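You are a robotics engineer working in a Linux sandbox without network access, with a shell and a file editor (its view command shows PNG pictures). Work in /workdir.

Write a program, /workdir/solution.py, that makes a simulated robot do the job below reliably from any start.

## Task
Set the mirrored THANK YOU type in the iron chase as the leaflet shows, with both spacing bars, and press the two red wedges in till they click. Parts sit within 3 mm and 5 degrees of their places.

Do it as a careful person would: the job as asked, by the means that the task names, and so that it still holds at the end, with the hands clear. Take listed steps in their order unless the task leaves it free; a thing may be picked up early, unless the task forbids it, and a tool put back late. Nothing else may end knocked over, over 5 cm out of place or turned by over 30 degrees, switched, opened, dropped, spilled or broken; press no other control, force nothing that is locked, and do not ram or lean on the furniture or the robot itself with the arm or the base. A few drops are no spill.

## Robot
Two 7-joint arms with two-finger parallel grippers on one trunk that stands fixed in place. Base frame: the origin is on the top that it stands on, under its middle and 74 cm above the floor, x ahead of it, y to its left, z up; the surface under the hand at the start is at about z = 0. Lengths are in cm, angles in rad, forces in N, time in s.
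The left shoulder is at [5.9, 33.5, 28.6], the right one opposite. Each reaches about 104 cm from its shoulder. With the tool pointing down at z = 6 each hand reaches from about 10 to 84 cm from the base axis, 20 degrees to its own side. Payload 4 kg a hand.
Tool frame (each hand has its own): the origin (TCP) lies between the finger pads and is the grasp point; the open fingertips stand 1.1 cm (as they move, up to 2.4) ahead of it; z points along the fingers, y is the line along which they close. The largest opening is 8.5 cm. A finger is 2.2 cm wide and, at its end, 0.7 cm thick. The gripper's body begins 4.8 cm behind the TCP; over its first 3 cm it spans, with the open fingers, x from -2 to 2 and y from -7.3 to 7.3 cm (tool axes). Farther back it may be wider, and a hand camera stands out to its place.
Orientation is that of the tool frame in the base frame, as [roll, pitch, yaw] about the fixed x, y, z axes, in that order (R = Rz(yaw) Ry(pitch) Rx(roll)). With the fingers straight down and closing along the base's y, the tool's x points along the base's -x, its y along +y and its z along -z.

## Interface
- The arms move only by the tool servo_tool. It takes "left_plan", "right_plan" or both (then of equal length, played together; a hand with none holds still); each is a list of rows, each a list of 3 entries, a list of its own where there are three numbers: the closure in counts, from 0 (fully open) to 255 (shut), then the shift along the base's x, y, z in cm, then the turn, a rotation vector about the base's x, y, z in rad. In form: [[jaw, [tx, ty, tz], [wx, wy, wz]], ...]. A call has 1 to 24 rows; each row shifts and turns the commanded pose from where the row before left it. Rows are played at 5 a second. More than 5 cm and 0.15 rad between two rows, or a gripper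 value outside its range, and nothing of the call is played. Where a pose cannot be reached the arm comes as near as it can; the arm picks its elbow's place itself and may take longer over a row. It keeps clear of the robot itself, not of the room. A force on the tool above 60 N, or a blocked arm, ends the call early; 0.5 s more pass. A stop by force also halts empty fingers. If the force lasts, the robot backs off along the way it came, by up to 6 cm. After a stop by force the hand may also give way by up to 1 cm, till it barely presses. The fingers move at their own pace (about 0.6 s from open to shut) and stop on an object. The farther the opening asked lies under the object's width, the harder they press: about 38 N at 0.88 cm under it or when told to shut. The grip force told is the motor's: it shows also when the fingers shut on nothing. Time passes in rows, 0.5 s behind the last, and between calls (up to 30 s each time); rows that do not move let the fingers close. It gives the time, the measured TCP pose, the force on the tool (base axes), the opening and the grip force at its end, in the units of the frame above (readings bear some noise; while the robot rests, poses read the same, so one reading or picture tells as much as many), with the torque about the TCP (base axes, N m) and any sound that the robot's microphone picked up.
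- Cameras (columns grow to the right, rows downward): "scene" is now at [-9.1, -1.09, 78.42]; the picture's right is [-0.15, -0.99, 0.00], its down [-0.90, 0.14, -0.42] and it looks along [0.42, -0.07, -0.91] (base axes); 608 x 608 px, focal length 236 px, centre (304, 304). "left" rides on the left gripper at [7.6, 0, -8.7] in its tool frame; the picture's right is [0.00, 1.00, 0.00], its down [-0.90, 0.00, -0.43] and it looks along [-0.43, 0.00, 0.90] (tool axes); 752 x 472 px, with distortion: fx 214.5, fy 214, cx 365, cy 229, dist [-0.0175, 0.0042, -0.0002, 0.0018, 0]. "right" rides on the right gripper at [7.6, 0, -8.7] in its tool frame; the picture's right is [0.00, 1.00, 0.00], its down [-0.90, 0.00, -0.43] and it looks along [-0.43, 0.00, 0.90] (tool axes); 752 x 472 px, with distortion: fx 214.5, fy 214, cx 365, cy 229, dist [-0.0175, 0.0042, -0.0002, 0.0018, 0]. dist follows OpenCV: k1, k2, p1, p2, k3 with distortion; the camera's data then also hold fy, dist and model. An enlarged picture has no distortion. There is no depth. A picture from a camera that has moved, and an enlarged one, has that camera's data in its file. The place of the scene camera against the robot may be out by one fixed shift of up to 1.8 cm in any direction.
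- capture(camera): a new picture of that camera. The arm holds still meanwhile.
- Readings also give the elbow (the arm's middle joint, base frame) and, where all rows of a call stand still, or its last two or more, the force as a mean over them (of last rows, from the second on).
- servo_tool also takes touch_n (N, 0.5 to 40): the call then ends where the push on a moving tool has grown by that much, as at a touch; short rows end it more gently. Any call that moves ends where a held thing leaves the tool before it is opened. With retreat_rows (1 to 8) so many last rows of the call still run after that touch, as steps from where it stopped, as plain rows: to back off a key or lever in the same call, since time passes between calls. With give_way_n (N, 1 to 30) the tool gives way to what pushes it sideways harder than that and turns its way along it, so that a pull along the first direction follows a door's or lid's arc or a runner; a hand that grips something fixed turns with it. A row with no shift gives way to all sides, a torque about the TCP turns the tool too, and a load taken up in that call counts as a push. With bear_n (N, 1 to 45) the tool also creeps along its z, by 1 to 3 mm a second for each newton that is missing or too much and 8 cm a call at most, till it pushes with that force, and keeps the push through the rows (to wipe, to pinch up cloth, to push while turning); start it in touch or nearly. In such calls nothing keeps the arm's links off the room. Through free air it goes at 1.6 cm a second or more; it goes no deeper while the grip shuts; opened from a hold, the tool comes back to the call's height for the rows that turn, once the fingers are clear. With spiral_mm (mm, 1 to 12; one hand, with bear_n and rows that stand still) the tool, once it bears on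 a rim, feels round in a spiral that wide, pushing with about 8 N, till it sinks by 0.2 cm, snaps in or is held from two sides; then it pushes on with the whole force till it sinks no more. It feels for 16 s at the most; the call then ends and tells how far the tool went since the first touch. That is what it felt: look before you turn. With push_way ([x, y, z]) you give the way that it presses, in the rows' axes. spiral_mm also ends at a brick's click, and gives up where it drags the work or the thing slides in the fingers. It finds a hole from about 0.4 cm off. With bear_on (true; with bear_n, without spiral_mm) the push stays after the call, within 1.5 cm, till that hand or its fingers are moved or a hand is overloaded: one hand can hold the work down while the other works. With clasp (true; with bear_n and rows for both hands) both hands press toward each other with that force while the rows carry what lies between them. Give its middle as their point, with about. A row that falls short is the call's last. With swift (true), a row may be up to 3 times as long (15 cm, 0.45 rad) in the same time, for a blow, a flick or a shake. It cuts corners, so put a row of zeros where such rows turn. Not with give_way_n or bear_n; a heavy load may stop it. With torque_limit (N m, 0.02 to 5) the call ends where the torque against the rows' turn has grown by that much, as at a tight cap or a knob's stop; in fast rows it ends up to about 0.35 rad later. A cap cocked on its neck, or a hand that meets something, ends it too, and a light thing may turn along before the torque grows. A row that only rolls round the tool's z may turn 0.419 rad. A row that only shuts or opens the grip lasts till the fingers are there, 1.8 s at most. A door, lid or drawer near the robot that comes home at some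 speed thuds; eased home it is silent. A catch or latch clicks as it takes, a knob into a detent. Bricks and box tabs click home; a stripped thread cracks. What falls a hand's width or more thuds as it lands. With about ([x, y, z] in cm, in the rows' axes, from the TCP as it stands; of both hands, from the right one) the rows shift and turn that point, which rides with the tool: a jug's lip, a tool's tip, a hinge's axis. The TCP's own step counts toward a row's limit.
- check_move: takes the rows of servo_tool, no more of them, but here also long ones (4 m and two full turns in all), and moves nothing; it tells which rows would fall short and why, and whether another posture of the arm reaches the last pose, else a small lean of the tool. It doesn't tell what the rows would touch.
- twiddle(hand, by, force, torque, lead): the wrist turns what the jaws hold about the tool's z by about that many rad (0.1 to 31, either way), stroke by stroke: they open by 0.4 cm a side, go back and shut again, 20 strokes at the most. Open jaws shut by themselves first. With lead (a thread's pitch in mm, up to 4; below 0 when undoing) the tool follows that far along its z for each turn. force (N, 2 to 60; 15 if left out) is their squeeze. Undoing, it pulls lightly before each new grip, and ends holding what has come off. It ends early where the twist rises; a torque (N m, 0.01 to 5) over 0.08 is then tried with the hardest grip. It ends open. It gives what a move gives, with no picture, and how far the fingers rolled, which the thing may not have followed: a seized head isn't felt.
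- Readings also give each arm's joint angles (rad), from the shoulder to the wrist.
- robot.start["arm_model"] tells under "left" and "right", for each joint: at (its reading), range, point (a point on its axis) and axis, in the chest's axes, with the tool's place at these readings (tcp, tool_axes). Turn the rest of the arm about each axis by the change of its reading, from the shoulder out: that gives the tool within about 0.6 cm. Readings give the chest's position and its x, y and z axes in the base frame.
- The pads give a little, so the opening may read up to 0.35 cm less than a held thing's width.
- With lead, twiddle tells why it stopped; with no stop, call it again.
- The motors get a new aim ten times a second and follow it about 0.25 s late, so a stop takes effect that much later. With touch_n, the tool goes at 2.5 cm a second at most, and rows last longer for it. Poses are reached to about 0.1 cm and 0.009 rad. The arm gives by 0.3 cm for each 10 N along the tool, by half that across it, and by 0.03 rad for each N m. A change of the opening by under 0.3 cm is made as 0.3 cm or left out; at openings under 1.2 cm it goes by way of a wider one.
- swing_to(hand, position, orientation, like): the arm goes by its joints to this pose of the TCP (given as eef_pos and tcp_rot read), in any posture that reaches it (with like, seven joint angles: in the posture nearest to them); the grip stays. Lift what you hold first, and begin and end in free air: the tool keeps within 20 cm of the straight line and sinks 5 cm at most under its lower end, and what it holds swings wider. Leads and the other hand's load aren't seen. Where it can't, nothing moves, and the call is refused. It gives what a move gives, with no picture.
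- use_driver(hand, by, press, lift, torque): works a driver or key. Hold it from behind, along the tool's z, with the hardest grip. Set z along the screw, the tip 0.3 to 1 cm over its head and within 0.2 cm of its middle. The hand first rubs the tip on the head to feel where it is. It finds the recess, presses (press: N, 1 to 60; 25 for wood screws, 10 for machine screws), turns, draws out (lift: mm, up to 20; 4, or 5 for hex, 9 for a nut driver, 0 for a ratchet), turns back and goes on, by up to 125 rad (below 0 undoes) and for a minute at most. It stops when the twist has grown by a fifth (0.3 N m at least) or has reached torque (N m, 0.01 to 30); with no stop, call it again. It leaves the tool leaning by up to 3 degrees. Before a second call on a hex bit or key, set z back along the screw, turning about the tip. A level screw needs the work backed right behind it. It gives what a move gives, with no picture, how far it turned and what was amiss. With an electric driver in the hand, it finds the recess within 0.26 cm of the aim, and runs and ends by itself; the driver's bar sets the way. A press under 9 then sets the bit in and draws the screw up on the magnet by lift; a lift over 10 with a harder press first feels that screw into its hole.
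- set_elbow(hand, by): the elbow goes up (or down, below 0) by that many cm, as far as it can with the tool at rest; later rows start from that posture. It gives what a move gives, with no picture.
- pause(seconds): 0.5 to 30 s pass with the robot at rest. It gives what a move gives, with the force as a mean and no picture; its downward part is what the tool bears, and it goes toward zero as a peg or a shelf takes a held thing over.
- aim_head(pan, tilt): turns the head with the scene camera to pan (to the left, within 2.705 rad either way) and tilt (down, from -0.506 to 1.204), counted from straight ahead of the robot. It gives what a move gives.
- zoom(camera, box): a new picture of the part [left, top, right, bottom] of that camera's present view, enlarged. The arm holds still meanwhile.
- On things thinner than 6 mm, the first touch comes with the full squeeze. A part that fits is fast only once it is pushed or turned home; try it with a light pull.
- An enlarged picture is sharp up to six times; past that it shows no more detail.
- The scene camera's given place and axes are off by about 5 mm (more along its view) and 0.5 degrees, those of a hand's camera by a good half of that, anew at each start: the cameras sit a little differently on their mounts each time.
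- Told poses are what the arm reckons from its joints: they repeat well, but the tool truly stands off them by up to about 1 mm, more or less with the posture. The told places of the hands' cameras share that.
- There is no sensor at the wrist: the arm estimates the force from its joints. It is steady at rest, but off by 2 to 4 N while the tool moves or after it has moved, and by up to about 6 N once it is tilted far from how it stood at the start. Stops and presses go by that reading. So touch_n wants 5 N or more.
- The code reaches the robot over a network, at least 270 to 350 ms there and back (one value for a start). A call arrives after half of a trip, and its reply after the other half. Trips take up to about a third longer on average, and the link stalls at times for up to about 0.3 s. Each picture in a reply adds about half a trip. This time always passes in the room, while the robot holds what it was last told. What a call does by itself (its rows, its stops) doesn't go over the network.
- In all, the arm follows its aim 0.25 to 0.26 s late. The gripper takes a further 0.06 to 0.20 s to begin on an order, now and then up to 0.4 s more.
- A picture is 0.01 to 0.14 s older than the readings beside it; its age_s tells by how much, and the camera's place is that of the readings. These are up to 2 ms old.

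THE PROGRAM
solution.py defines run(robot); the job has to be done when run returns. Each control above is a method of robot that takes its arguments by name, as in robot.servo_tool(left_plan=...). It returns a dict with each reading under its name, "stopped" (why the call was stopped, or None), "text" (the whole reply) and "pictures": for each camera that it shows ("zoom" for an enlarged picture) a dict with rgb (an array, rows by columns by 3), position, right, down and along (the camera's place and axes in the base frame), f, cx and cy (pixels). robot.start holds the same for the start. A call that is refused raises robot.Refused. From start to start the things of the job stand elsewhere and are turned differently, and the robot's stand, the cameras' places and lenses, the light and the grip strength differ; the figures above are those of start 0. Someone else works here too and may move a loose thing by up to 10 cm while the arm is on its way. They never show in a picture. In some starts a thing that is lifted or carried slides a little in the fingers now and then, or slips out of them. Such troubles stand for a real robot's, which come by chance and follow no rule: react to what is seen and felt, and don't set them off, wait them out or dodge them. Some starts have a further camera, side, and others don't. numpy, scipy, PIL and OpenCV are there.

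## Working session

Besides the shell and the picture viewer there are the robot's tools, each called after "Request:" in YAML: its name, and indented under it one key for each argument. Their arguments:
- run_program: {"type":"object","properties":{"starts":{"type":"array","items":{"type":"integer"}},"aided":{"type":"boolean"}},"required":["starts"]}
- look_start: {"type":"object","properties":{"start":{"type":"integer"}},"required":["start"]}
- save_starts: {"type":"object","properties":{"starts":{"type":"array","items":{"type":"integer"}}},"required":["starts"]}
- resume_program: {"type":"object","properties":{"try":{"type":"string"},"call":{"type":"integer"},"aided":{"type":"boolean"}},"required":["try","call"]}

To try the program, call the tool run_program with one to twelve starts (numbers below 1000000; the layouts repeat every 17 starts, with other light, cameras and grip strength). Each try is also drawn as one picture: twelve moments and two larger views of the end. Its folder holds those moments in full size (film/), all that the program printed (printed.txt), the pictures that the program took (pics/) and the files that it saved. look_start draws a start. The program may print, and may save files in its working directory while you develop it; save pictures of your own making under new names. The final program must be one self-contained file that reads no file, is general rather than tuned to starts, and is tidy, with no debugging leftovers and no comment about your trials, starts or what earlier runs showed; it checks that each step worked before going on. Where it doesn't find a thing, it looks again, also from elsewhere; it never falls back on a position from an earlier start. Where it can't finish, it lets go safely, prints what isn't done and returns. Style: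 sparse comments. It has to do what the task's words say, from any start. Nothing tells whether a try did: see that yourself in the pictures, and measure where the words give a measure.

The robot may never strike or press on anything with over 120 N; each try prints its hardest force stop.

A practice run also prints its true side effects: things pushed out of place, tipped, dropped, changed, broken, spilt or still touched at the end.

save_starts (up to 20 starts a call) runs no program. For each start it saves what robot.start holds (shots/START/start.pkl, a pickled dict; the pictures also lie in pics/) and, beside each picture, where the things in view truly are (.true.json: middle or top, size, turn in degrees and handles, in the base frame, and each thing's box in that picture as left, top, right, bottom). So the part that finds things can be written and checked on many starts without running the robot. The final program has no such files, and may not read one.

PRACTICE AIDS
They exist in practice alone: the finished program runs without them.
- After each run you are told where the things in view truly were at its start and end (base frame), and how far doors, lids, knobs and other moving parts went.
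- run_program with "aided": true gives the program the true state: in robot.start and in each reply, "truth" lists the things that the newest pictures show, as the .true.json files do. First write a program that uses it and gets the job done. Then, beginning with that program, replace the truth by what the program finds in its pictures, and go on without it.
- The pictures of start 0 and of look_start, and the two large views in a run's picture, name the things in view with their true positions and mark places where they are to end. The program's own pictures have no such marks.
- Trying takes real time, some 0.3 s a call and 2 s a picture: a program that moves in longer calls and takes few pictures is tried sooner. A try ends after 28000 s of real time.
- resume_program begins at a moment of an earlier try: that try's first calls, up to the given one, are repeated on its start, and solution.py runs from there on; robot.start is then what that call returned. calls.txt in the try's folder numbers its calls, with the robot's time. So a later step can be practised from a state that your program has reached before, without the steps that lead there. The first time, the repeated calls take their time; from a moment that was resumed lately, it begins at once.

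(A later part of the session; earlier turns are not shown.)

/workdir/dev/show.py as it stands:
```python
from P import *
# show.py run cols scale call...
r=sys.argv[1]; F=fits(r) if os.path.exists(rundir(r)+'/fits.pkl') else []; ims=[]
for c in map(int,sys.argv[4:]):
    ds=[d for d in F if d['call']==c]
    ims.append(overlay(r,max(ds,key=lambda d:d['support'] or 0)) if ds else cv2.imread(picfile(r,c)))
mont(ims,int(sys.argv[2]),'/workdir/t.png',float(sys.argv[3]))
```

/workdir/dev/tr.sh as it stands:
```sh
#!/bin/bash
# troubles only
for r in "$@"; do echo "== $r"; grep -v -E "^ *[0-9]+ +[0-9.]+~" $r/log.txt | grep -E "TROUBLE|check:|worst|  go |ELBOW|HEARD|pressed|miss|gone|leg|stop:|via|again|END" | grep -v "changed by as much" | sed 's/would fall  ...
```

```bash
cd /workdir; dev/tr.sh runs/018_start49; grep -E "SET|PLAN" runs/018_start49/log.txt | cut -c1-140 | tail -32
```

```text
== runs/018_start49
 326 512.0  PLAN star ('right', 1, -0.45) cost 5.5 [43.18 6.13 0.00 yaw 46.7 tilt 0.0] via [37.00 12.00 0.00 yaw 0.0 tilt 0.0]
 332 521.0     worst 4.3 row 32 of 33 [-1.1   5.01  1.06] at [47.26  9.17  7.41]
 332 521.0     go right [42.77  6.52  7.89] cost 6.8 top 42.0
 380 603.3     worst 0.5 row 8 of 23 [1.1  5.01 1.07] at [ 41.74 -37.09  28.46]
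 459 739.5    pressed 0.81 [1.4, -2.1, 3.1]
 479 770.1    pressed 0.84 [0.2, -1.1, 2.1]
 499 800.8    pressed 0.82 [-0.1, -1.5, 2.6]
 505 808.0  TROUBLE the wedge is not in its place
 523 833.9     miss [ 0.55 -1.97  6.06] [ 1.59  0.62  0.79  2.1  -0.62  0.72  1.29]
 523 833.9  TROUBLE the arm fell short
 525 836.6     miss [-1.   1.8 -6. ] [ 1.81  0.57  0.8   2.25 -0.64  0.63  1.15]
 525 836.6  TROUBLE in recovery
 545 866.3     miss [ 0.47 -0.12  3.98] [ 1.62  0.62  0.87  2.13 -0.74  0.73 -0.14]
 546 868.0    leg [ 0.35 -0.07  1.8  -0.18] at [0.44 0.15 3.68] [1.4, -1.4, 0.5]
 546 868.0  TROUBLE caught
 552 873.9     miss [ 1.   -1.45  2.7 ] [ 1.67  0.61  0.87  2.18 -0.75  0.63 -0.17]
 553 875.2    leg [-0.35 -0.07  1.8   0.18] at [-0.35 -0.04  3.75] [-1.6, 0.5, 3.5]
 553 875.2  TROUBLE caught
 556 878.8     miss [-0.24  1.04  1.08] [ 1.7   0.62  0.89  2.15 -0.7   0.67 -0.23]
 559 881.1     miss [-0.28  1.28  2.51] [ 1.68  0.62  0.87  2.16 -0.73  0.65 -0.2 ]
 560 882.5    leg [ 0.35 -0.07  1.8  -0.18] at [ 0.26 -0.06  3.64] [0.5, -1.5, 1.6]
 560 882.5  TROUBLE caught
 561 884.2  TROUBLE the wedge does not go in
 580 915.0  TROUBLE the chase is not where it was
 590 930.8    chase again ('[29.72 -1.47 0.02 yaw -96.9 tilt 0.3]', 0.8540541529655457)
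 602 950.3    leg [ 0.35 -0.07  1.8  -0.18] at [0.2  0.01 3.26] [0.2, -1.2, 0.5]
 602 950.3  TROUBLE caught
 605 954.1     miss [0.1  0.95 1.9 ] [ 1.12  0.56  0.06  1.95 -0.06  0.64  0.43]
 608 956.6     miss [0.38 0.91 2.02] [ 1.14  0.59  0.07  1.92 -0.04  0.68  0.41]
 609 958.3    leg [ 0.35 -0.07  1.8  -0.18] at [-0.34  0.05  3.6 ] [2.1, -1.9, -0.7]
 609 958.3  TROUBLE caught
 614 961.9  TROUBLE the wedge has slid too far in the fingers
 6381001.9~    miss [-0.26  0.05 -0.03] [ 1.55  0.58  0.88  2.26 -1.03  0.66  1.81]
 6391003.8    leg [-0.35 -0.07  1.8   0.18] at [-0.24 -0.01  3.25] [0.0, -1.1, 4.8]
 6391003.8  TROUBLE caught
 6411005.7~    go left [25.16  3.11  7.94] cost 0.0 top 7.9
 6421007.6     miss [ 0.56 -1.44  1.88] [ 1.57  0.57  0.91  2.25 -0.99  0.69  1.76]
 6451009.9~    miss [-0.58 -0.18  1.31] [ 1.55  0.58  0.89  2.25 -1.01  0.67  1.78]
 6461011.9    leg [-0.35 -0.07  1.8   0.18] at [-0.08  0.02  3.29] [0.1, -0.6, 3.3]
 6461011.9  TROUBLE caught
 6481013.7~    go left [25.14  3.06  7.94] cost 0.0 top 7.9
 6491015.6~    miss [-0.6  0.8 -0.9] [ 1.55  0.57  0.89  2.26 -1.    0.67  1.79]
 6521018.0~    miss [ 0.05  0.4  -0.87] [ 1.46  0.54  0.82  2.31 -1.13  0.63  1.94]
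 6531020.6    leg [-0.35 -0.07  1.8   0.18] at [-0.22 -0.07  2.82] [0.5, -0.7, 3.7]
 6531020.6  TROUBLE caught
 6541022.6  TROUBLE the wedge does not go in
 6551022.6~    go left [16.88  4.01  8.35] cost 0.0 top 8.4
 6561025.4~    miss [-0.76 -0.11  1.08] [ 1.83  0.56  1.05  2.34 -1.05  0.61  1.1 ]
 6571028.3~    miss [ 0.13 -0.19  0.91] [ 2.33  0.81  1.41  2.37 -1.03  0.75 -0.09]
 6621037.6~    miss [0.1  0.36 0.48] [ 2.09  0.52  0.97  2.35 -0.63  0.47 -0.53]
 6631037.6~    go left [17.19  3.98  8.44] cost 0.0 top 11.4
 6641040.3~    miss [ 0.07  0.27 -0.34] [ 1.69  0.56  0.84  2.21 -0.74  0.81 -0.2 ]
 6661042.4~    miss [ 0.35  0.7  -0.05] [ 1.63  0.61  0.78  2.22 -0.81  0.76 -0.13]
 6691046.2~    go left [25.01  1.97  7.98] cost 0.0 top 8.0
 6701049.5~    miss [-0.23  0.43 -0.14] [ 1.58  0.57  0.7   2.12 -0.56  0.77  0.23]
 6711052.4~    miss [ 0.22 -0.48  0.2 ] [ 1.45  0.59  0.5   1.99 -0.26  0.76  0.88]
 6751056.4~    miss [-0.43 -0.16  1.15] [ 1.61  0.68  0.73  1.98 -0.42  0.83  1.04]
 6761058.0    leg [ 0.35 -0.07  1.8  -0.18] at [ 0.48 -0.04  3.56] [1.3, 0.4, 4.5]
 6761058.0  TROUBLE caught
 6781059.7~    go left [25.11  3.01  7.54] cost 0.0 top 7.8
 6791061.6     miss [-0.32 -1.37  1.71] [ 1.58  0.65  0.72  2.   -0.42  0.81  1.06]
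 6821064.1     miss [-0.14 -1.23  1.48] [ 1.6   0.67  0.73  1.97 -0.41  0.83  1.03]
 6831065.9    leg [-0.35 -0.07  1.8   0.18] at [-0.23 -0.05  3.21] [1.7, 0.1, 2.3]
 6831065.9  TROUBLE caught
 6851067.6~    go left [24.96  1.63  8.06] cost 0.0 top 8.1
 6861069.6~    miss [ 0.47 -1.16 -0.03] [ 1.6   0.67  0.72  1.94 -0.39  0.87  1.  ]
 6891072.0~    miss [ 0.25 -0.77 -0.12] [ 1.58  0.66  0.7   1.99 -0.41  0.8   1.04]
 6901073.6    leg [ 0.35 -0.07  1.8  -0.18] at [ 0.48 -0.09  3.39] [0.3, -0.1, 2.7]
 6901073.6  TROUBLE caught
 6911075.3  TROUBLE the wedge does not go in
 6921075.3~    go left [17.    3.98  7.73] cost 0.0 top 7.8
 6931078.0~    miss [-0.43 -0.76  1.15] [ 1.77  0.56  0.7   2.15 -0.42  0.73  0.9 ]
 6971085.0~    miss [ 0.18 -1.17  0.56] [ 1.77  0.51  0.7   2.18 -0.43  0.68  0.92]
 6981085.0~    go left [16.81  4.02  8.4 ] cost 0.0 top 11.4
 6991087.6~    miss [ 0.03 -0.48  0.22] [ 2.    0.47  0.96  2.22 -0.46  0.7   0.34]
 7001090.5~    miss [ 0.03  0.04 -0.03] [ 2.18  0.62  1.15  2.35 -0.83  0.58 -0.3 ]
 7031094.0~    miss [ 0.32 -0.67  0.07] [ 2.    0.59  0.88  2.35 -0.77  0.43 -0.41]
 7061097.8~    go left [24.84  2.21  7.92] cost 0.0 top 7.9
 7071101.2~    miss [ 0.14 -0.3   0.16] [ 1.76  0.58  0.87  2.22 -0.68  0.52 -0.29]
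 7101103.5~    miss [ 0.4  -0.53  0.22] [ 1.74  0.59  0.85  2.22 -0.69  0.5  -0.28]
 7111105.3    leg [ 0.35 -0.07  1.8  -0.18] at [ 0.49 -0.07  3.18] [0.3, -1.9, 1.1]
 7111105.3  TROUBLE caught
 7131107.0~    go left [24.92  2.91  7.92] cost 0.0 top 7.9
 7141108.8~    miss [-0.12 -0.73  1.12] [ 1.74  0.56  0.86  2.24 -0.68  0.5  -0.28]
 7171111.2~    miss [-0.39 -0.65  0.84] [ 1.79  0.57  0.86  2.28 -0.68  0.41 -0.3 ]
 7181113.4    leg [-0.35 -0.07  1.8   0.18] at [-0.34 -0.08  3.12] [-0.1, -1.3, 4.5]
 7181113.4  TROUBLE caught
 7201115.4~    go left [24.93  2.89  8.09] cost 0.0 top 8.1
 7211117.3     miss [-0.32  0.24  1.47] [ 1.83  0.58  0.91  2.24 -0.63  0.48 -0.36]
 7241119.6     miss [0.66 0.48 1.6 ] [ 1.8   0.58  0.88  2.25 -0.64  0.45 -0.33]
 7251121.9    leg [-0.35 -0.07  1.8   0.18] at [-0.25 -0.03  3.12] [-0.8, -1.6, 5.4]
 7251121.9  TROUBLE caught
 7261123.5  TROUBLE the wedge does not go in
 7271123.5~    go left [16.87  4.02  8.09] cost 0.0 top 8.1
 7281126.3     miss [-0.3  1.6 -0.5] [ 2.11  0.54  0.95  2.37 -0.62  0.42 -0.56]
 7321133.3~    miss [ 0.07  1.2  -0.37] [ 2.14  0.53  0.99  2.37 -0.61  0.44 -0.55]
 7331133.3~    go left [46.99 33.   42.  ] cost 0.0 top 42.0
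 7341138.3~    miss [ 0.06  0.8  -0.38] [ 0.75  0.34  1.15  1.26 -0.31  1.73  0.32]
 7341138.3  END ['wedge', 'wedge']
 225 350.4    SET bar [0.01 -0.03 -0.00 yaw 0.1 tilt 0.0] 1.0
 225 350.4  PLAN heart ('left', 0, 0.0) cost 1.1 [16.79 -1.06 0.00 yaw 81.8 tilt 0.0] 
 249 388.6    SET heart [0.02 0.01 0.01 yaw 0.0 tilt 0.1] 0.82
 249 388.6  PLAN U ('left', 0, 0.0) cost 0.7 [39.81 -16.81 0.00 yaw -175.7 tilt 0.0] 
 278 435.2    SET U [0.00 -0.03 0.00 yaw 0.3 tilt 0.1] 0.87
 278 435.2  PLAN O ('left', 0, 0.0) cost 0.0 [35.21 30.24 0.00 yaw 78.4 tilt 0.0] 
 308 484.8    SET O [0.00 -0.01 0.00 yaw 0.1 tilt 0.1] 0.82
 308 484.8  PLAN Y ('left', 0, 0.0) cost 0.0 [22.71 13.89 0.00 yaw -86.8 tilt 0.0] 
 326 512.0    SET Y [-0.03 -0.01 0.01 yaw 0.3 tilt 0.1] 0.87
 326 512.0  PLAN star ('right', 1, -0.45) cost 5.5 [43.18 6.13 0.00 yaw 46.7 tilt 0.0] via [37.00 12.00 0.00 yaw 0.0 tilt 0.0]
 349 553.8  PLAN star ('left', 0, 0.0) cost 0.0 [37.00 12.00 0.00 yaw 0.0 tilt 0.0] 
 375 595.2    SET star [0.01 -0.01 0.01 yaw -0.1 tilt 0.0] 0.92
 375 595.2  PLAN bar ('right', 0, 0.0) cost 2.0 [24.01 28.05 0.00 yaw -152.7 tilt 0.0] 
 430 687.6    SET bar [-0.00 0.03 -0.00 yaw -0.1 tilt 0.0] 0.97
 430 687.6  PLAN wedge ('left', 0, 0.0) cost 0.0 [26.68 -16.52 0.00 yaw -23.5 tilt 0.0] 
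 462 742.7    SET wedge [0.06 -0.01 0.00 yaw 1.8 tilt 0.0] 0.4
 465 746.7    SET wedge [-0.26 -0.01 0.00 yaw -0.1 tilt 0.0] 0.71
 469 752.5    SET wedge [0.02 -0.11 0.00 yaw -1.8 tilt 0.0] 0.52
 474 760.9    SET wedge [0.05 -0.06 0.00 yaw 0.4 tilt 0.0] 0.48
 482 773.3    SET wedge [-0.01 0.01 0.00 yaw 0.1 tilt 0.0] 0.4
 485 777.3    SET wedge [-0.25 0.00 0.00 yaw -0.1 tilt 0.0] 0.73
 489 783.2    SET wedge [0.01 -0.10 0.00 yaw -1.7 tilt 0.0] 0.52
 494 791.4    SET wedge [-0.24 0.04 0.00 yaw -0.6 tilt 0.0] 0.57
 502 804.0    SET wedge [-0.03 -0.02 0.00 yaw 0.4 tilt 0.0] 0.38
 505 808.0    SET wedge [0.04 0.04 -0.00 yaw 1.3 tilt 0.0] 0.63
 510 813.5  PLAN wedge ('left', 0, 0.0) cost 0.0 [20.60 -21.02 0.00 yaw -67.9 tilt 0.0] 
 531 846.1  PLAN wedge ('left', 1, 0.0) cost 1.3 [17.00 4.00 0.00 yaw -96.7 tilt 0.0] 
 567 893.9  PLAN wedge ('right', 1, 0.0) cost 0.5 [17.00 4.00 0.00 yaw -96.6 tilt 0.0] 
 590 930.8  PLAN wedge ('right', 0, 0.0) cost 0.5 [17.00 4.00 0.00 yaw -96.8 tilt 0.0] 
 620 972.8  PLAN wedge ('left', 0, 0.15) cost 0.9 [17.00 4.00 0.00 yaw -97.0 tilt 0.0] 
 6621037.6  PLAN wedge ('left', 0, -0.15) cost 2.5 [17.00 4.00 0.00 yaw -6.5 tilt 0.0] 
 6971085.0  PLAN wedge ('left', 1, 0.15) cost 2.2 [17.00 4.00 0.00 yaw -96.7 tilt 0.0] 
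```

```bash
cd /workdir && dev/tr.sh runs/018_start3* runs/018_start4[03678] runs/018_start50 | grep -v -E "HEARD|pressed|END"
```

```text
== runs/018_start34
 148 247.6     worst 0.5 row 28 of 30 [ 9.5  3.  -7.5] at [ 11.83 -29.37  17.57]
 161 270.0     worst 2.9 row 0 of 16 [ 9.5  3.  -7.5] at [ 11.66 -29.67  14.94]
 303 490.3     check: right hand : row 12, 13 (row 12: the arm would meet the other arm; short by 2.5 cm and 0.035 rad; no clear posture reaches the last pose from here; it do
 304 490.3     check: right hand : row 13, 14 (row 13: the arm would meet the other arm; short by 2.4 cm and 0.035 rad; no clear posture reaches the last pose from here; it do
 305 490.3     check: right hand : row 12, 13, 16, 17 (row 12: the arm would meet the other arm; short by 2.4 cm and 0.035 rad; no clear posture reaches the last pose from her
 306 490.3     check: right hand : row 13, 14 (row 13: the arm would meet the other arm; short by 2.4 cm and 0.035 rad; no clear posture reaches the last pose from here; it do
 307 490.3     check: right hand : row 12, 13 (row 12: the arm would meet the other arm; short by 2.1 cm and 0.035 rad; no clear posture reaches the last pose from here; it do
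 308 490.3     check: right hand : row 13, 14 (row 13: the arm would meet the other arm; short by 2.1 cm and 0.035 rad; no clear posture reaches the last pose from here; it do
 308 490.3  TROUBLE there is no clear way
 313 499.5  PLAN O ('right', 1, 0.0) cost 6.2 [17.54 30.81 0.00 yaw 47.3 tilt 0.0] via [25.00 12.00 0.00 yaw 90.0 tilt 0.0]
 314 499.5     check: right hand : row 14, 15, 16 (row 14: the arm would meet the other arm; short by 2.6 cm and 0.105 rad; no clear posture reaches the last pose from here; i
 315 499.5     check: right hand : row 14, 15, 16, 17 (row 14: the arm would meet the other arm; short by 0.4 cm and 0.017 rad; no clear posture reaches the last pose from her
 316 499.5     check: right hand : row 15, 16, 17 (row 15: the arm would meet the other arm; short by 2.6 cm and 0.105 rad; no clear posture reaches the last pose from here; i
 317 499.5     check: right hand : row 15, 16, 17, 18 (row 15: the arm would meet the other arm; short by 0.4 cm and 0.017 rad; no clear posture reaches the last pose from her
 318 499.5     check: right hand : row 14, 15, 16 (row 14: the arm would meet the other arm; short by 2.3 cm and 0.105 rad; no clear posture reaches the last pose from here; i
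 319 499.5     check: right hand : row 15, 16, 17 (row 15: the arm would meet the other arm; short by 2.5 cm and 0.105 rad; no clear posture reaches the last pose from here; i
 319 499.5  TROUBLE there is no clear way
 325 507.0     check: right hand : row 19, 20, 21, 22, 23, 24 (row 19: the arm would meet the other arm; short by 1.8 cm and 0.122 rad; no clear posture reaches the last pose 
 326 507.0     check: right hand : row 19, 20, 21, 22, 23, 24 (row 19: the arm would meet the other arm; short by 1.8 cm and 0.122 rad; no clear posture reaches the last pose 
 327 507.0     check: right hand : row 21, 22, 23, 24 (row 21: the arm would meet the other arm; short by 0.8 cm and 0.052 rad; no clear posture reaches the last pose from her
 328 507.0     check: right hand : row 21, 22, 23, 24 (row 21: the arm would meet the other arm; short by 0.8 cm and 0.052 rad; no clear posture reaches the last pose from her
 329 507.0     check: right hand : row 19, 20, 21, 22, 23, 24 (row 19: the arm would meet the other arm; short by 1.5 cm and 0.105 rad; no clear posture reaches the last pose 
 330 507.0     check: right hand : row 19, 20, 21, 22, 23, 24 (row 19: the arm would meet the other arm; short by 1.5 cm and 0.105 rad; no clear posture reaches the last pose 
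 330 507.0  TROUBLE there is no clear way
 335 514.2  PLAN O ('right', 1, -0.15) cost 6.7 [17.54 30.81 0.00 yaw 47.3 tilt 0.0] via [25.00 12.00 0.00 yaw 90.0 tilt 0.0]
 336 514.2     check: right hand : row 16 (row 16: the arm would meet the other arm; short by 0.6 cm and 0.017 rad; another posture of the arm reaches the last pose)
 337 514.2     check: right hand : row 17 (row 17: the arm would meet the other arm; short by 0.6 cm and 0.017 rad; another posture of the arm reaches the last pose)
 338 514.2     check: right hand : row 14, 15, 16 (row 14: the arm would meet the other arm; short by 0.7 cm and 0.035 rad; another posture of the arm reaches the last pose)
 339 514.2     check: right hand : row 15, 16, 17 (row 15: the arm would meet the other arm; short by 0.7 cm and 0.035 rad; another posture of the arm reaches the last pose)
 344 524.5     miss [0.98 0.49 1.09] [ 1.5   1.    0.41  1.13 -0.56  1.05 -1.75]
 423 653.0     worst 1.3 row 17 of 18 [-1.1  -4.25 -0.38] at [51.56 16.8   8.54]
 431 665.3     worst 2.6 row 0 of 23 [-2. -6. -5.] at [53.05 16.41 12.7 ]
 434 672.6     miss [ 0.87 -1.04  0.82] [ 1.24  0.8   0.92  1.86 -0.79  1.1   0.67]
 510 795.0    leg [ 0.   -0.07  0.92] at [-0.23 -0.03  1.5 ] [2.0, 1.4, 0.4]
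 510 795.0  TROUBLE caught
 535 829.2     worst 0.5 row 12 of 22 [1.1  4.26 1.07] at [ 45.12 -43.85  28.47]
== runs/018_start35
 172 251.8     worst 2.5 row 0 of 14 [-2.  6. -5.] at [ 11.8  -29.85  12.77]
 367 528.8    leg [ 0.   -0.07  0.92] at [ 0.17 -0.06  1.52] [0.4, 0.1, 2.4]
 367 528.8  TROUBLE caught
== runs/018_start36
 222 340.3  PLAN heart ('left', 1, -0.3) cost 4.9 [14.56 48.42 0.00 yaw 141.6 tilt 0.0] via [19.00 56.00 0.00 yaw 180.0 tilt 0.0]
 299 456.6  PLAN Y ('right', 1, 0.15) cost 5.7 [19.09 35.13 0.00 yaw 0.9 tilt 0.0] via [37.00 32.00 0.00 yaw 0.0 tilt 0.0]
 302 461.0     check: right hand : row 23, 24 (row 23: the arm would meet the robot's body; short by 0.8 cm and 0.0 rad; no clear posture reaches the last pose from here; it d
 303 461.0     check: right hand : row 23, 24 (row 23: the arm would meet the robot's body; short by 0.7 cm and 0.0 rad; no clear posture reaches the last pose from here; it d
 303 461.0  TROUBLE there is no clear way
 312 469.6  PLAN Y ('right', 1, 0.3) cost 5.7 [19.09 35.13 0.00 yaw 0.9 tilt 0.0] via [37.00 32.00 0.00 yaw -90.0 tilt 0.0]
 313 469.6     check: right hand : row 19, 20, 21, 22, 23, 24 (row 19: the arm would meet the other arm; short by 3.5 cm and 0.07 rad; no clear posture reaches the last pose f
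 314 469.6     check: right hand : row 19, 20, 21, 22, 23, 24 (row 19: the arm would meet the other arm; short by 2.0 cm and 0.035 rad; no clear posture reaches the last pose 
 314 469.6  TROUBLE there is no clear way
 317 475.5     go right [ 32.23 -48.19  16.  ] cost 3.2 top 32.1
 323 481.9  PLAN Y ('right', 0, 0.0) cost 5.8 [19.09 35.13 0.00 yaw 0.9 tilt 0.0] via [27.00 28.00 0.00 yaw 135.0 tilt 0.0]
 324 481.9     check: right hand : row 21, 22, 23, 24 (row 21: the arm would meet the other arm; short by 5.8 cm and 0.0 rad; another posture of the arm reaches the last pose)
 325 481.9     check: right hand : row 21, 22, 23, 24 (row 21: the arm would meet the other arm; short by 5.8 cm and 0.0 rad; another posture of the arm reaches the last pose)
 326 481.9     check: right hand : row 21, 22, 23, 24 (row 21: the arm would meet the other arm; short by 2.4 cm and 0.0 rad; another posture of the arm reaches the last pose)
 327 481.9     check: right hand : row 21, 22, 23, 24 (row 21: the arm would meet the other arm; short by 2.4 cm and 0.0 rad; another posture of the arm reaches the last pose)
 327 481.9  TROUBLE there is no clear way
 335 492.7  PLAN Y ('left', 0, -0.45) cost 5.8 [19.09 35.13 0.00 yaw 0.9 tilt 0.0] via [37.00 38.00 0.00 yaw -90.0 tilt 0.0]
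== runs/018_start37
  14   0.0     worst 2.8 row 1 of 40 [-1.1   4.26  1.07] at [45.18 13.12 26.24]
  14   0.0     go right [ 39.85 -56.14  42.  ] cost 18.8 top 42.0
 364 549.4    leg [ 0.   -0.07  0.92] at [-0.21 -0.06  1.5 ] [1.9, 1.0, 2.2]
 364 549.4  TROUBLE caught
== runs/018_start38
  95 149.3    leg [ 1.   -0.4   0.92] at [ 0.99 -0.36  1.8 ] [0.5, -1.5, -0.2]
  95 149.3  TROUBLE caught
 103 160.3    leg [-0.05  0.05  0.92] at [ 0.79 -0.5   1.03] [0.1, 0.4, -0.6]
 118 180.4  TROUBLE the K is not in its place
 134 199.7  TROUBLE the chase is not where it was
 143 214.1    chase again ('[33.21 -5.15 0.00 yaw -87.7 tilt 0.2]', 0.8522821068763733)
 273 429.0     worst 1.5 row 12 of 22 [-1.1   3.25  2.1 ] at [ 44.85 -40.75  27.45]
 558 896.2     go right [ 39.85 -56.15  42.  ] cost 3.0 top 42.0
== runs/018_start40
  91 149.0  PLAN N ('left', 1, -0.15) cost 4.2 [46.05 28.01 0.00 yaw -7.4 tilt 0.0] via [43.00 34.00 0.00 yaw 135.0 tilt 0.0]
 102 168.7  TROUBLE the grip missed the N
 111 177.8  PLAN N ('left', 1, 0.0) cost 3.8 [45.87 28.64 0.00 yaw -7.6 tilt 0.0] via [43.00 34.00 0.00 yaw 45.0 tilt 0.0]
 112 177.8     worst 1.0 row 16 of 17 [-2.   -7.46 -5.  ] at [53.54 29.64 12.63]
 116 190.0    gone None
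 116 190.0  TROUBLE the N is not where it was
 131 211.5     worst 0.6 row 0 of 23 [ 9.5 -3.  -7.5] at [53.53 25.39 13.02]
 318 514.0     check: right hand : row 17, 18 (row 17: the arm would meet the other arm; short by 0.8 cm and 0.017 rad; another posture of the arm reaches the last pose)
 319 514.0     check: right hand : row 17, 18, 19 (row 17: the arm would meet the other arm; short by 0.8 cm and 0.017 rad; another posture of the arm reaches the last pose)
 320 514.0     check: right hand : row 18, 19 (row 18: the arm would meet the other arm; short by 2.4 cm and 0.052 rad; another posture of the arm reaches the last pose)
 321 514.0     check: right hand : row 17, 18, 19 (row 17: the arm would meet the other arm; short by 1.0 cm and 0.017 rad; another posture of the arm reaches the last pose)
 322 514.0     worst 1.4 row 12 of 29 [ 1.1  -5.01  1.06] at [ 45.59 -14.15  27.6 ]
 322 514.0     go right [29.46 29.68 10.  ] cost 6.7 top 42.0
 336 540.9     check: right hand : row 15, 16, 17, 18 (row 15: the arm would meet the other arm; short by 0.7 cm and 0.07 rad; no clear posture reaches the last pose from here
 337 540.9     check: right hand : row 16, 17, 18, 19 (row 16: the arm would meet the other arm; short by 0.7 cm and 0.07 rad; no clear posture reaches the last pose from here
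 338 540.9     check: right hand : row 16, 17, 18 (row 16: the arm would meet the other arm; short by 1.3 cm and 0.122 rad; no clear posture reaches the last pose from here; i
 339 540.9     check: right hand : row 17, 18, 19 (row 17: the arm would meet the other arm; short by 1.3 cm and 0.122 rad; no clear posture reaches the last pose from here; i
 339 540.9  TROUBLE there is no clear way
 348 554.5     check: right hand : row 9 (row 9: the arm would meet the other arm; short by 0.7 cm and 0.017 rad; another posture of the arm reaches the last pose)
 349 554.5     check: right hand : row 10 (row 10: the arm would meet the other arm; short by 0.7 cm and 0.017 rad; another posture of the arm reaches the last pose)
 350 554.5     worst 2.6 row 8 of 10 [-2.   -7.46 -5.  ] at [11.97 35.78 12.68]
 350 554.5     go right [18.79 40.34  8.49] cost 6.2 top 16.0
 450 719.0     worst 1.4 row 16 of 23 [ 2.  6. -5.] at [ 42.35 -13.91  23.74]
 482 774.9  TROUBLE the wedge has moved
 521 833.4     worst 0.7 row 12 of 27 [1.1  5.01 1.06] at [ 42.82 -18.75  25.19]
== runs/018_start43
 306 464.2    gone None
 306 464.2  TROUBLE the star is not where it was
 342 514.3     worst 0.9 row 0 of 11 [-2.  6. -5.] at [54.7  62.83 12.72]
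 392 591.4  PLAN wedge ('right', 1, -0.15) cost 6.2 [14.96 35.84 0.00 yaw 81.7 tilt 0.0] via [35.00 26.00 0.00 yaw -135.0 tilt 0.0]
 397 598.2     check: right hand : row 20, 21, 22, 23, 24 (row 20: the arm would meet the other arm; short by 1.9 cm and 0.017 rad; no clear posture reaches the last pose from
 398 598.2     check: right hand : row 20, 21, 22, 23, 24 (row 20: the arm would meet the other arm; short by 2.9 cm and 0.035 rad; no clear posture reaches the last pose from
 399 598.2     check: right hand : row 23, 24 (row 23: the arm would meet the other arm; short by 5.6 cm and 0.052 rad; no clear posture reaches the last pose from here; it do
 400 598.2     check: right hand : row 22, 23, 24 (row 22: the arm would meet the other arm; short by 0.4 cm and 0.0 rad; no clear posture reaches the last pose from here; it 
 401 598.2     check: right hand : row 20, 21, 22, 23, 24 (row 20: the arm would meet the other arm; short by 0.4 cm and 0.0 rad; no clear posture reaches the last pose from h
 402 598.2     check: right hand : row 20, 21, 22, 23, 24 (row 20: the arm would meet the other arm; short by 0.4 cm and 0.0 rad; no clear posture reaches the last pose from h
 402 598.2  TROUBLE there is no clear way
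 409 605.9  PLAN wedge ('left', 1, -0.6) cost 6.4 [14.96 35.84 0.00 yaw 81.7 tilt 0.0] via [21.00 54.00 0.00 yaw 45.0 tilt 0.0]
 422 631.2     stop: stopped in row 7 (left hand): the held thing left the tool; the commanded pose is now the measured one [-1.2, 1.1, 2.5]
 422 631.2  TROUBLE something stands in the way
== runs/018_start46
  77 116.3     check: right hand : row 13, 14 (row 13: the arm would meet the other arm; short by 1.7 cm and 0.07 rad; no clear posture reaches the last pose from here; it doe
  78 116.3     check: right hand : row 13, 14 (row 13: the arm would meet the other arm; short by 1.7 cm and 0.07 rad; no clear posture reaches the last pose from here; it doe
  79 116.3     check: right hand : row 14, 15 (row 14: the arm would meet the other arm; short by 1.8 cm and 0.07 rad; no clear posture reaches the last pose from here; it doe
  80 116.3     check: right hand : row 14, 15 (row 14: the arm would meet the other arm; short by 1.8 cm and 0.07 rad; no clear posture reaches the last pose from here; it doe
  81 116.3     check: right hand : row 13, 14 (row 13: the arm would meet the other arm; short by 1.5 cm and 0.052 rad; no clear posture reaches the last pose from here; it do
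  82 116.3     check: right hand : row 13, 14 (row 13: the arm would meet the other arm; short by 1.5 cm and 0.052 rad; no clear posture reaches the last pose from here; it do
  82 116.3  TROUBLE there is no clear way
 140 208.0    gone None
 140 208.0  TROUBLE the A is not where it was
 252 387.2     miss [-0.67  1.36  0.37] [ 0.63  0.64  0.72  1.99 -0.62  0.74  1.42]
 431 666.8     miss [-0.56  0.9  -1.09] [-0.22  0.22 -0.06  1.58  0.01  1.34  0.19]
 451 703.2    leg [ 0.   -0.07  0.92] at [ 0.18 -0.03  1.53] [-1.7, 0.5, 0.2]
 451 703.2  TROUBLE caught
 486 754.6  TROUBLE the wedge is not as it was in the fingers
== runs/018_start47
 156 242.0  PLAN H ('left', 1, -0.45) cost 5.7 [49.52 10.11 0.00 yaw -47.3 tilt 0.0] via [39.00 18.00 0.00 yaw 0.0 tilt 0.0]
 272 416.8    gone None
 272 416.8  TROUBLE the U is not where it was
== runs/018_start48
 122 197.2  PLAN A ('right', 0, -0.15) cost 7.7 [15.11 33.26 0.00 yaw -146.9 tilt 0.0] via [33.00 20.00 0.00 yaw 180.0 tilt 0.0]
 125 202.0     check: right hand : row 21, 22, 23, 24 (row 21: the arm would meet the other arm; short by 0.8 cm and 0.017 rad; no clear posture reaches the last pose from her
 126 202.0     check: right hand : row 22, 23, 24 (row 22: the arm would meet the other arm; short by 2.4 cm and 0.07 rad; no clear posture reaches the last pose from here; it
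 127 202.0     check: right hand : row 23, 24 (row 23: the arm would meet the other arm; short by 1.5 cm and 0.052 rad; no clear posture reaches the last pose from here; it do
 128 202.0     check: right hand : row 23, 24 (row 23: the arm would meet the other arm; short by 0.7 cm and 0.017 rad; no clear posture reaches the last pose from here; it do
 128 202.0  TROUBLE there is no clear way
 137 210.4  PLAN A ('left', 0, -0.6) cost 9.3 [15.11 33.26 0.00 yaw -146.9 tilt 0.0] via [33.00 30.00 0.00 yaw 90.0 tilt 0.0]
 140 218.7     worst 3.0 row 14 of 16 [-1.1  -3.25  2.1 ] at [12.16 35.22 10.24]
 140 218.7     go left [15.69 33.64  7.79] cost 5.9 top 42.0
 146 228.8     worst 2.4 row 0 of 25 [-1.1  -2.45  2.32] at [12.5  34.24  2.56]
 146 228.8     go left [33.   29.31  7.29] cost 9.5 top 7.3
 240 374.5  TROUBLE the chase is not where it was
 263 415.6    chase again ('[28.21 45.52 0.04 yaw -90.6 tilt 0.1]', 0.8285865187644958)
 283 451.1     miss [-0.63 -1.27 -1.14] [ 0.43  0.56  1.1   2.5  -0.98  0.5  -0.07]
 350 562.1  PLAN O ('left', 0, -0.45) cost 5.7 [9.98 49.27 0.00 yaw 41.7 tilt 0.0] via [19.00 60.00 0.00 yaw 0.0 tilt 0.0]
 415 666.2  TROUBLE the grip missed the star
 513 819.1  TROUBLE the chase is out of reach
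== runs/018_start50
  95 153.9     check: right hand : row 10 (row 10: the arm would meet the other arm; short by 1.4 cm and 0.035 rad; another posture of the arm reaches the last pose)
  96 153.9     check: right hand : row 9 (row 9: the arm would meet the other arm; short by 3.0 cm and 0.052 rad; another posture of the arm reaches the last pose)
  97 153.9     check: right hand : row 15 (row 15: the arm would meet the other arm; short by 1.3 cm and 0.017 rad; another posture of the arm reaches the last pose)
  98 153.9     check: right hand : row 13 (row 13: the arm would meet the other arm; short by 2.1 cm and 0.035 rad; another posture of the arm reaches the last pose)
 102 162.8    gone None
 102 162.8  TROUBLE the N is not where it was
 105 166.9     check: right hand : row 23 (row 23: the arm would meet the other arm; short by 0.9 cm and 0.017 rad; another posture of the arm reaches the last pose)
 106 166.9     check: right hand : row 1, 2, 3, 4, 5, 6, 7, 8, 9, 10, 11, 12, 13, 14, 15, 16, 17, 18, 19, 20, 21, 22, 23, 24 (row 1: the arm would meet the other arm; short by
 107 166.9     check: right hand : row 1, 2, 3, 4, 5, 6, 7, 8, 9, 10, 11, 23 (row 1: the arm would meet the other arm; short by 1.2 cm and 0.0 rad; another posture of the arm 
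 116 180.3  PLAN N ('right', 1, -0.15) cost 6.5 [5.79 23.54 0.00 yaw -32.6 tilt 0.0] via [17.00 8.00 0.00 yaw 90.0 tilt 0.0]
 117 180.3     check: right hand : row 21, 22, 23, 24 (row 21: the arm would meet the other arm; short by 4.0 cm and 0.087 rad; another posture of the arm reaches the last pos
 118 180.3     check: right hand : row 21, 22, 23, 24 (row 21: the arm would meet the robot's body; short by 2.0 cm and 0.052 rad; another posture of the arm reaches the last 
 119 180.3     check: right hand : row 3, 4, 5, 6, 7, 8, 9, 10, 11, 12, 13, 14, 15, 16, 17, 18, 19, 20, 21, 22, 23, 24 (row 3: the arm would meet the other arm; short by 1.0 c
 119 180.3  TROUBLE there is no clear way
 125 188.8  PLAN N ('right', 1, -0.3) cost 7.0 [5.79 23.54 0.00 yaw -32.6 tilt 0.0] via [17.00 8.00 0.00 yaw 90.0 tilt 0.0]
 126 188.8     worst 29.4 row 18 of 26 [-2.    7.44 -5.  ] at [ 5.77 27.74 17.94]
 126 188.8     go right [ 5.59 23.22  7.85] cost 115.5 top 16.0
 137 209.0     worst 2.8 row 7 of 45 [-2.  6. -5.] at [ 4.67 26.56 13.32]
 137 209.0     go right [17.38  8.    7.38] cost 5.8 top 7.4
 171 264.9     worst 1.7 row 24 of 25 [-1.1   3.25  2.1 ] at [ 52.3  -15.58   6.2 ]
 171 264.9     go right [ 49.03 -16.94   8.11] cost 3.1 top 11.2
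 180 280.3     worst 5.7 row 0 of 32 [-2.  6. -5.] at [ 54.27 -13.22   9.81]
 180 280.3     go right [21.26 -2.77  7.7 ] cost 15.6 top 12.7
 288 444.3     worst 1.0 row 24 of 36 [-1.1  2.5  2.1] at [ 45.25 -41.57  28.02]
 453 705.5    leg [ 0.   -0.07  0.92] at [ 0.24 -0.09  1.51] [0.3, 2.4, -0.9]
 453 705.5  TROUBLE caught
```

```bash
cd /workdir && awk '{n=substr($0,1,4)+0} n>=430 && n<=510' runs/018_start49/log.txt | cut -c1-220; sed -n '455,462p' runs/018_start49/calls.txt
```

```text
 430 687.6    SET bar [-0.00 0.03 -0.00 yaw -0.1 tilt 0.0] 0.97
 430 687.6  PLAN wedge ('left', 0, 0.0) cost 0.0 [26.68 -16.52 0.00 yaw -23.5 tilt 0.0] 
 431 687.6~    go right [ 39.83 -56.14  42.  ] cost 0.0 top 42.0
 432 690.9~    miss [-0.11 -0.75  0.72] [ 0.9   0.22  0.44  1.98 -0.12  0.96  0.47]
 433 693.4~    miss [-0.48  0.03 -0.36] [ 0.43  0.26  0.79  1.59 -0.19  1.38  0.36]
 434 695.7~    miss [ 0.34  0.13 -0.17] [ 0.08  0.31  1.    1.25 -0.26  1.72  0.26]
 435 695.7~    go left [ 26.68 -16.52   8.3 ] cost 0.0 top 42.0
 436 701.9~    miss [-0.1  -0.34  0.85] [ 1.62  0.88  0.81  1.5  -0.69  1.06 -0.24]
 437 703.4~    elbow -13.4 by 1.9 [7.4, 1.49, 56.5] [ 1.55  0.84  0.67  1.5  -0.57  1.   -0.33]
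 438 703.4~     id [ 26.68 -16.52] [('heart', 0.5), ('star', 0.46), ('T', 0.43), ('wedge', 0.81), ('bar', 0.33)] [('heart', 0.37, 0.88), ('star', 0.33, 0.93), ('T', 0.33, 0.91), ('wedge', 0.82, 0.85), ('bar', 0.14, -0.19
 438 703.4~   close wedge [26.74 -16.24 0.00 yaw -23.2 tilt 0.0] 0.82
 439 705.5~    miss [0.03 0.24 0.44] [ 1.53  0.87  0.64  1.52 -0.59  0.95 -0.3 ]
 441 709.2~   width 2.39 2.4 dz 0.06
 442 709.2~    go left [25.06  2.26  7.86] cost 0.0 top 7.9
 443 712.6~    miss [-0.18 -0.22  0.63] [ 1.44  0.67  0.49  1.8  -0.42  0.78  0.26]
 444 715.1~    miss [-0.13  0.34  0.07] [ 1.23  0.5   0.29  2.11 -0.26  0.57  0.94]
 445 717.2~    elbow -3.8 by -2.3 [7.2, 9.61, 63.51] [ 1.55  0.58  0.75  2.12 -0.63  0.68  1.32]
 446 717.2    in hand [-0.03 -0.    0.  ] 0.5 free [-0.25 -0.   -0.21] [0.   0.03 0.  ] 0.83
 447 717.2~   chase [29.71 -1.52 0.00 yaw -96.7 tilt 0.0] 0.95
 448 719.5~    miss [ 0.3   0.15 -0.05] [ 1.5   0.56  0.71  2.15 -0.68  0.64  1.38]
 449 722.4~   leg [-0.35 -0.07  1.8   0.18] at [-0.35 -0.04  1.85] [-0.2, 0.7, 1.9]
 450 724.1~   leg [ 0.22 -0.07  1.8   0.18] at [ 0.19 -0.1   1.84] [-0.7, -0.7, 3.0]
 451 726.7~   leg [ 0.   -0.07  0.92] at [ 0.1  -0.02  1.38] [0.0, 0.3, 12.4]
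 452 726.7    in hand [-0.02  0.    0.  ] 0.48 free [ 0.09 -0.    0.09] [-0.   -0.05 -0.  ] 0.78
 452 726.7~   seat [0.20 -0.02 0.66 yaw -0.4 tilt 3.3] [1.38 1.37 1.55 1.54]
 454 731.5~    miss [ 0.52  0.41 -0.14] [ 1.53  0.52  0.75  2.14 -0.62  0.68  1.34]
 455 731.5~    go left [25.16  2.55  9.1 ] cost 0.0 top 11.4
 456 733.4~    miss [-0.41  0.21  0.4 ] [ 1.57  0.55  0.78  2.12 -0.6   0.7   1.3 ]
 457 735.1~    miss [-0.21  0.36  0.2 ] [ 1.52  0.59  0.72  2.14 -0.66  0.64  1.35]
 459 739.5     stop: stopped in row 13 (left hand): the force on the tool changed by as much as was asked; the commanded pose now l [1.4, -2.1, 3.1]
 459 739.5    pressed 0.81 [1.4, -2.1, 3.1]
 460 741.2~    miss [-0.8  0.7 -1. ] [ 1.54  0.54  0.74  2.12 -0.59  0.69  1.29]
 462 742.7    SET wedge [0.06 -0.01 0.00 yaw 1.8 tilt 0.0] 0.4
 463 742.7~    go left [23.03  5.94 10.  ] cost 0.0 top 10.1
 464 746.7~    miss [-0.6  -0.08  0.35] [ 1.73  0.52  0.99  2.24 -0.69  0.73  0.75]
 465 746.7    SET wedge [-0.26 -0.01 0.00 yaw -0.1 tilt 0.0] 0.71
 466 746.7~    go left [21.24  3.38 10.  ] cost 0.0 top 10.1
 467 750.9~    miss [-0.45  0.34 -0.54] [ 1.92  0.66  1.2   2.2  -0.84  0.87  0.03]
 468 752.5~    elbow -18.7 by 3.4 [2.32, 11.59, 64.6] [ 1.78  0.53  0.94  2.2  -0.66  0.73 -0.17]
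 469 752.5    SET wedge [0.02 -0.11 0.00 yaw -1.8 tilt 0.0] 0.52
 470 752.5~    go left [26.1   6.44 10.  ] cost 0.0 top 10.1
 471 756.1~    miss [-0.14  0.36 -0.5 ] [ 1.6   0.47  0.76  2.2  -0.53  0.67  0.38]
 472 759.0~    miss [-0.5   0.57  0.32] [ 1.29  0.42  0.48  2.19 -0.33  0.61  1.24]
 473 760.9~    elbow -5.6 by -2.0 [6.89, 12.2, 65.2] [ 1.56  0.5   0.87  2.2  -0.61  0.7   1.54]
 474 760.9    SET wedge [0.05 -0.06 0.00 yaw 0.4 tilt 0.0] 0.48
 475 760.9~    go left [25.16  2.55  9.1 ] cost 0.0 top 10.1
 476 764.0~    miss [ 0.02  0.03 -0.66] [ 1.62  0.58  0.87  2.12 -0.67  0.75  1.38]
 477 765.5~    miss [ 0.02  0.22 -0.39] [ 1.58  0.62  0.81  2.14 -0.73  0.68  1.42]
 479 770.1     stop: stopped in row 13 (left hand): the force on the tool changed by as much as was asked; the commanded pose now l [0.2, -1.1, 2.1]
 479 770.1    pressed 0.84 [0.2, -1.1, 2.1]
 480 771.8~    miss [-0.9 -0.1  0.1] [ 1.62  0.57  0.85  2.12 -0.66  0.73  1.36]
 482 773.3    SET wedge [-0.01 0.01 0.00 yaw 0.1 tilt 0.0] 0.4
 483 773.3~    go left [23.03  5.94 10.  ] cost 0.0 top 10.1
 484 777.3~    miss [-0.08  0.32 -0.13] [ 1.8   0.58  1.11  2.24 -0.76  0.79  0.84]
 485 777.3    SET wedge [-0.25 0.00 0.00 yaw -0.1 tilt 0.0] 0.73
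 486 777.3~    go left [21.24  3.38 10.  ] cost 0.0 top 10.1
 487 781.4~    miss [ 0.04 -0.36 -0.89] [ 1.96  0.73  1.3   2.2  -0.91  0.95  0.11]
 488 783.2~    elbow -20.9 by 5.2 [2.39, 11.6, 64.59] [ 1.77  0.53  0.94  2.2  -0.66  0.73 -0.17]
 489 783.2    SET wedge [0.01 -0.10 0.00 yaw -1.7 tilt 0.0] 0.52
 490 783.2~    go left [26.1   6.44 10.  ] cost 0.0 top 10.1
 491 786.6~    miss [ 0.03 -0.37 -0.27] [ 1.58  0.46  0.74  2.19 -0.51  0.66  0.36]
 492 789.5~    miss [0.02 0.22 0.6 ] [ 1.27  0.42  0.46  2.18 -0.32  0.61  1.22]
 493 791.4~    elbow -5.4 by -2.0 [6.99, 12.3, 65.22] [ 1.56  0.5   0.86  2.19 -0.6   0.7   1.53]
 494 791.4    SET wedge [-0.24 0.04 0.00 yaw -0.6 tilt 0.0] 0.57
 495 791.4~    go left [25.16  2.55  9.1 ] cost 0.0 top 10.1
 496 794.5~    miss [ 0.02  0.47 -0.25] [ 1.63  0.58  0.87  2.12 -0.66  0.74  1.36]
 497 796.1~    miss [ 0.51  0.45 -0.69] [ 1.57  0.62  0.8   2.14 -0.73  0.68  1.42]
 499 800.8     stop: stopped in row 13 (left hand): the force on the tool changed by as much as was asked; the commanded pose now l [-0.1, -1.5, 2.6]
 499 800.8    pressed 0.82 [-0.1, -1.5, 2.6]
 500 802.5~    miss [-0.4  0.3 -0.3] [ 1.61  0.57  0.85  2.12 -0.65  0.73  1.35]
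 502 804.0    SET wedge [-0.03 -0.02 0.00 yaw 0.4 tilt 0.0] 0.38
 503 804.0~    go left [23.03  5.94 10.  ] cost 0.0 top 10.1
 504 808.0~    miss [-0.2   0.72 -0.62] [ 1.78  0.57  1.09  2.24 -0.75  0.78  0.83]
 505 808.0    SET wedge [0.04 0.04 -0.00 yaw 1.3 tilt 0.0] 0.63
 505 808.0  TROUBLE the wedge is not in its place
 507 810.9~    miss [-0.05 -0.06 -0.07] [ 1.8   0.56  1.1   2.23 -0.73  0.79  0.81]
 508 810.9~    go left [20.89  9.34 16.  ] cost 0.0 top 16.0
 509 813.5~    miss [-0.04  0.36 -0.85] [ 2.08  0.37  1.37  2.27 -0.48  0.86  0.62]
 510 813.5  PLAN wedge ('left', 0, 0.0) cost 0.0 [20.60 -21.02 0.00 yaw -67.9 tilt 0.0] 
455 732.0 s check_move
456 733.4 s servo_tool
457 735.1 s servo_tool
458 736.2 s servo_tool
459 739.5 s servo_tool
460 741.2 s servo_tool
461 742.7 s servo_tool
462 743.1 s zoom
```

```bash
cd /workdir/dev && python3 show.py 018_start49 3 0.7 430 445 452 462 465 469 474 505 509
```

```text
Traceback (most recent call last):
  File "/workdir/dev/show.py", line 6, in <module>
    ims.append(overlay(r,max(ds,key=lambda d:d['support'] or 0)) if ds else cv2.imread(picfile(r,c)))
                                                                                       ~~~~~~~^^^^^
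  File "/workdir/dev/P.py", line 27, in picfile
    return fs[len(fs)-len(z)+z.index(call)]
                             ~~~~~~~^^^^^^
ValueError: 445 is not in list
```

```bash
cd /workdir/dev && python3 show.py 018_start49 3 0.8 430 446 452 462 465 469 474 505 509
```

```text
Traceback (most recent call last):
  File "/workdir/dev/show.py", line 6, in <module>
    ims.append(overlay(r,max(ds,key=lambda d:d['support'] or 0)) if ds else cv2.imread(picfile(r,c)))
                                                                                       ~~~~~~~^^^^^
  File "/workdir/dev/P.py", line 27, in picfile
    return fs[len(fs)-len(z)+z.index(call)]
                             ~~~~~~~^^^^^^
ValueError: 509 is not in list
```

View /workdir/t.png

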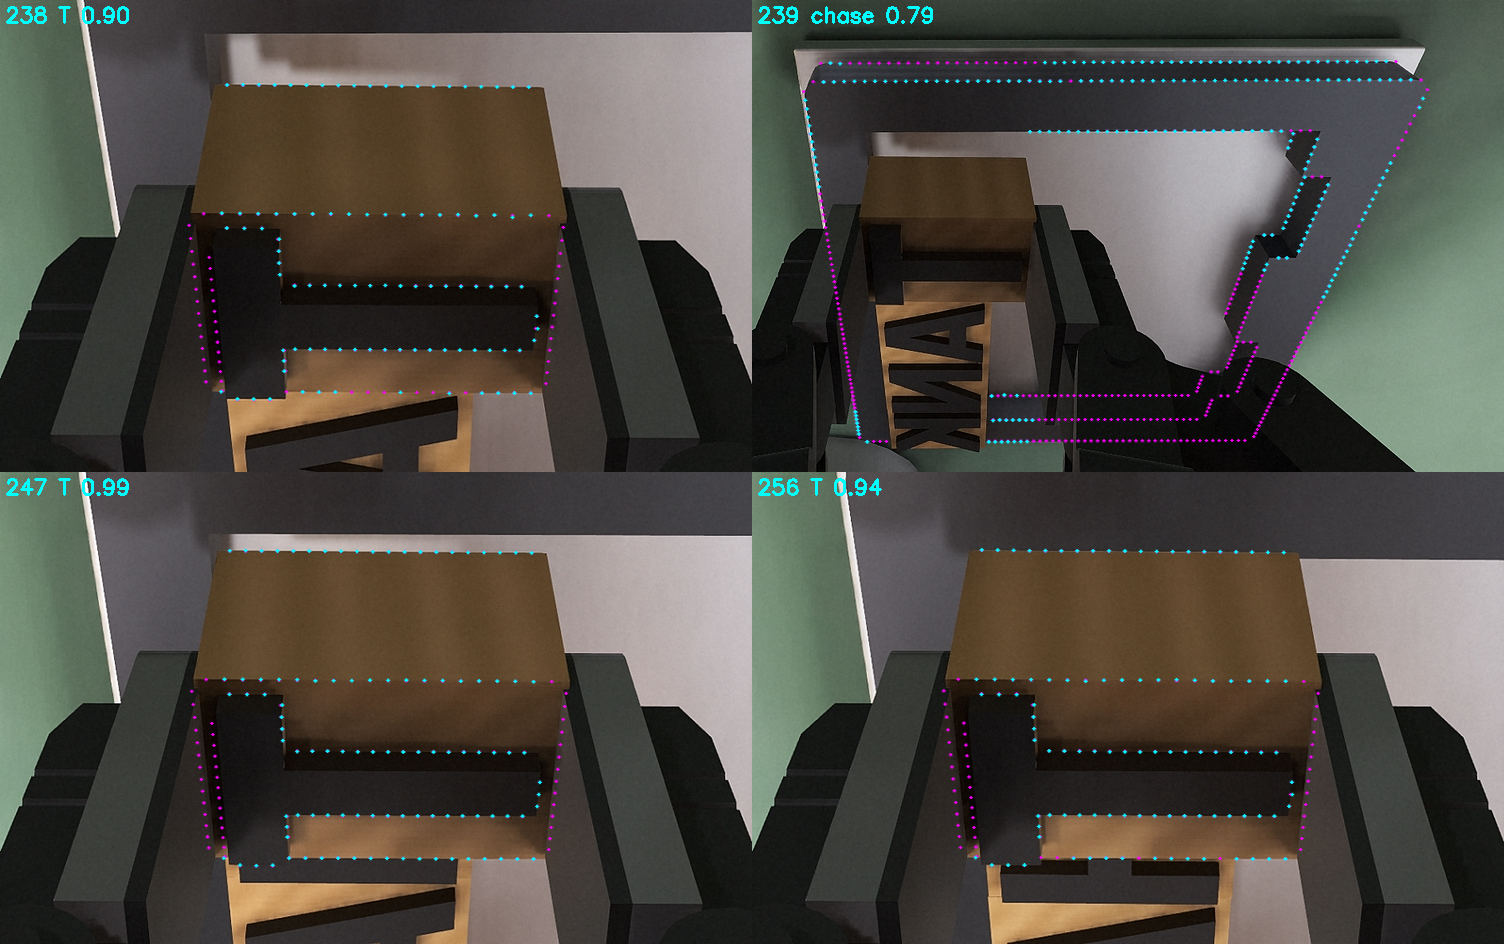

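```bash
cd /workdir/dev && python3 show.py 018_start49 3 0.8 430 446 452 462 465 469 474 505 510
```

```text
(no output)
```

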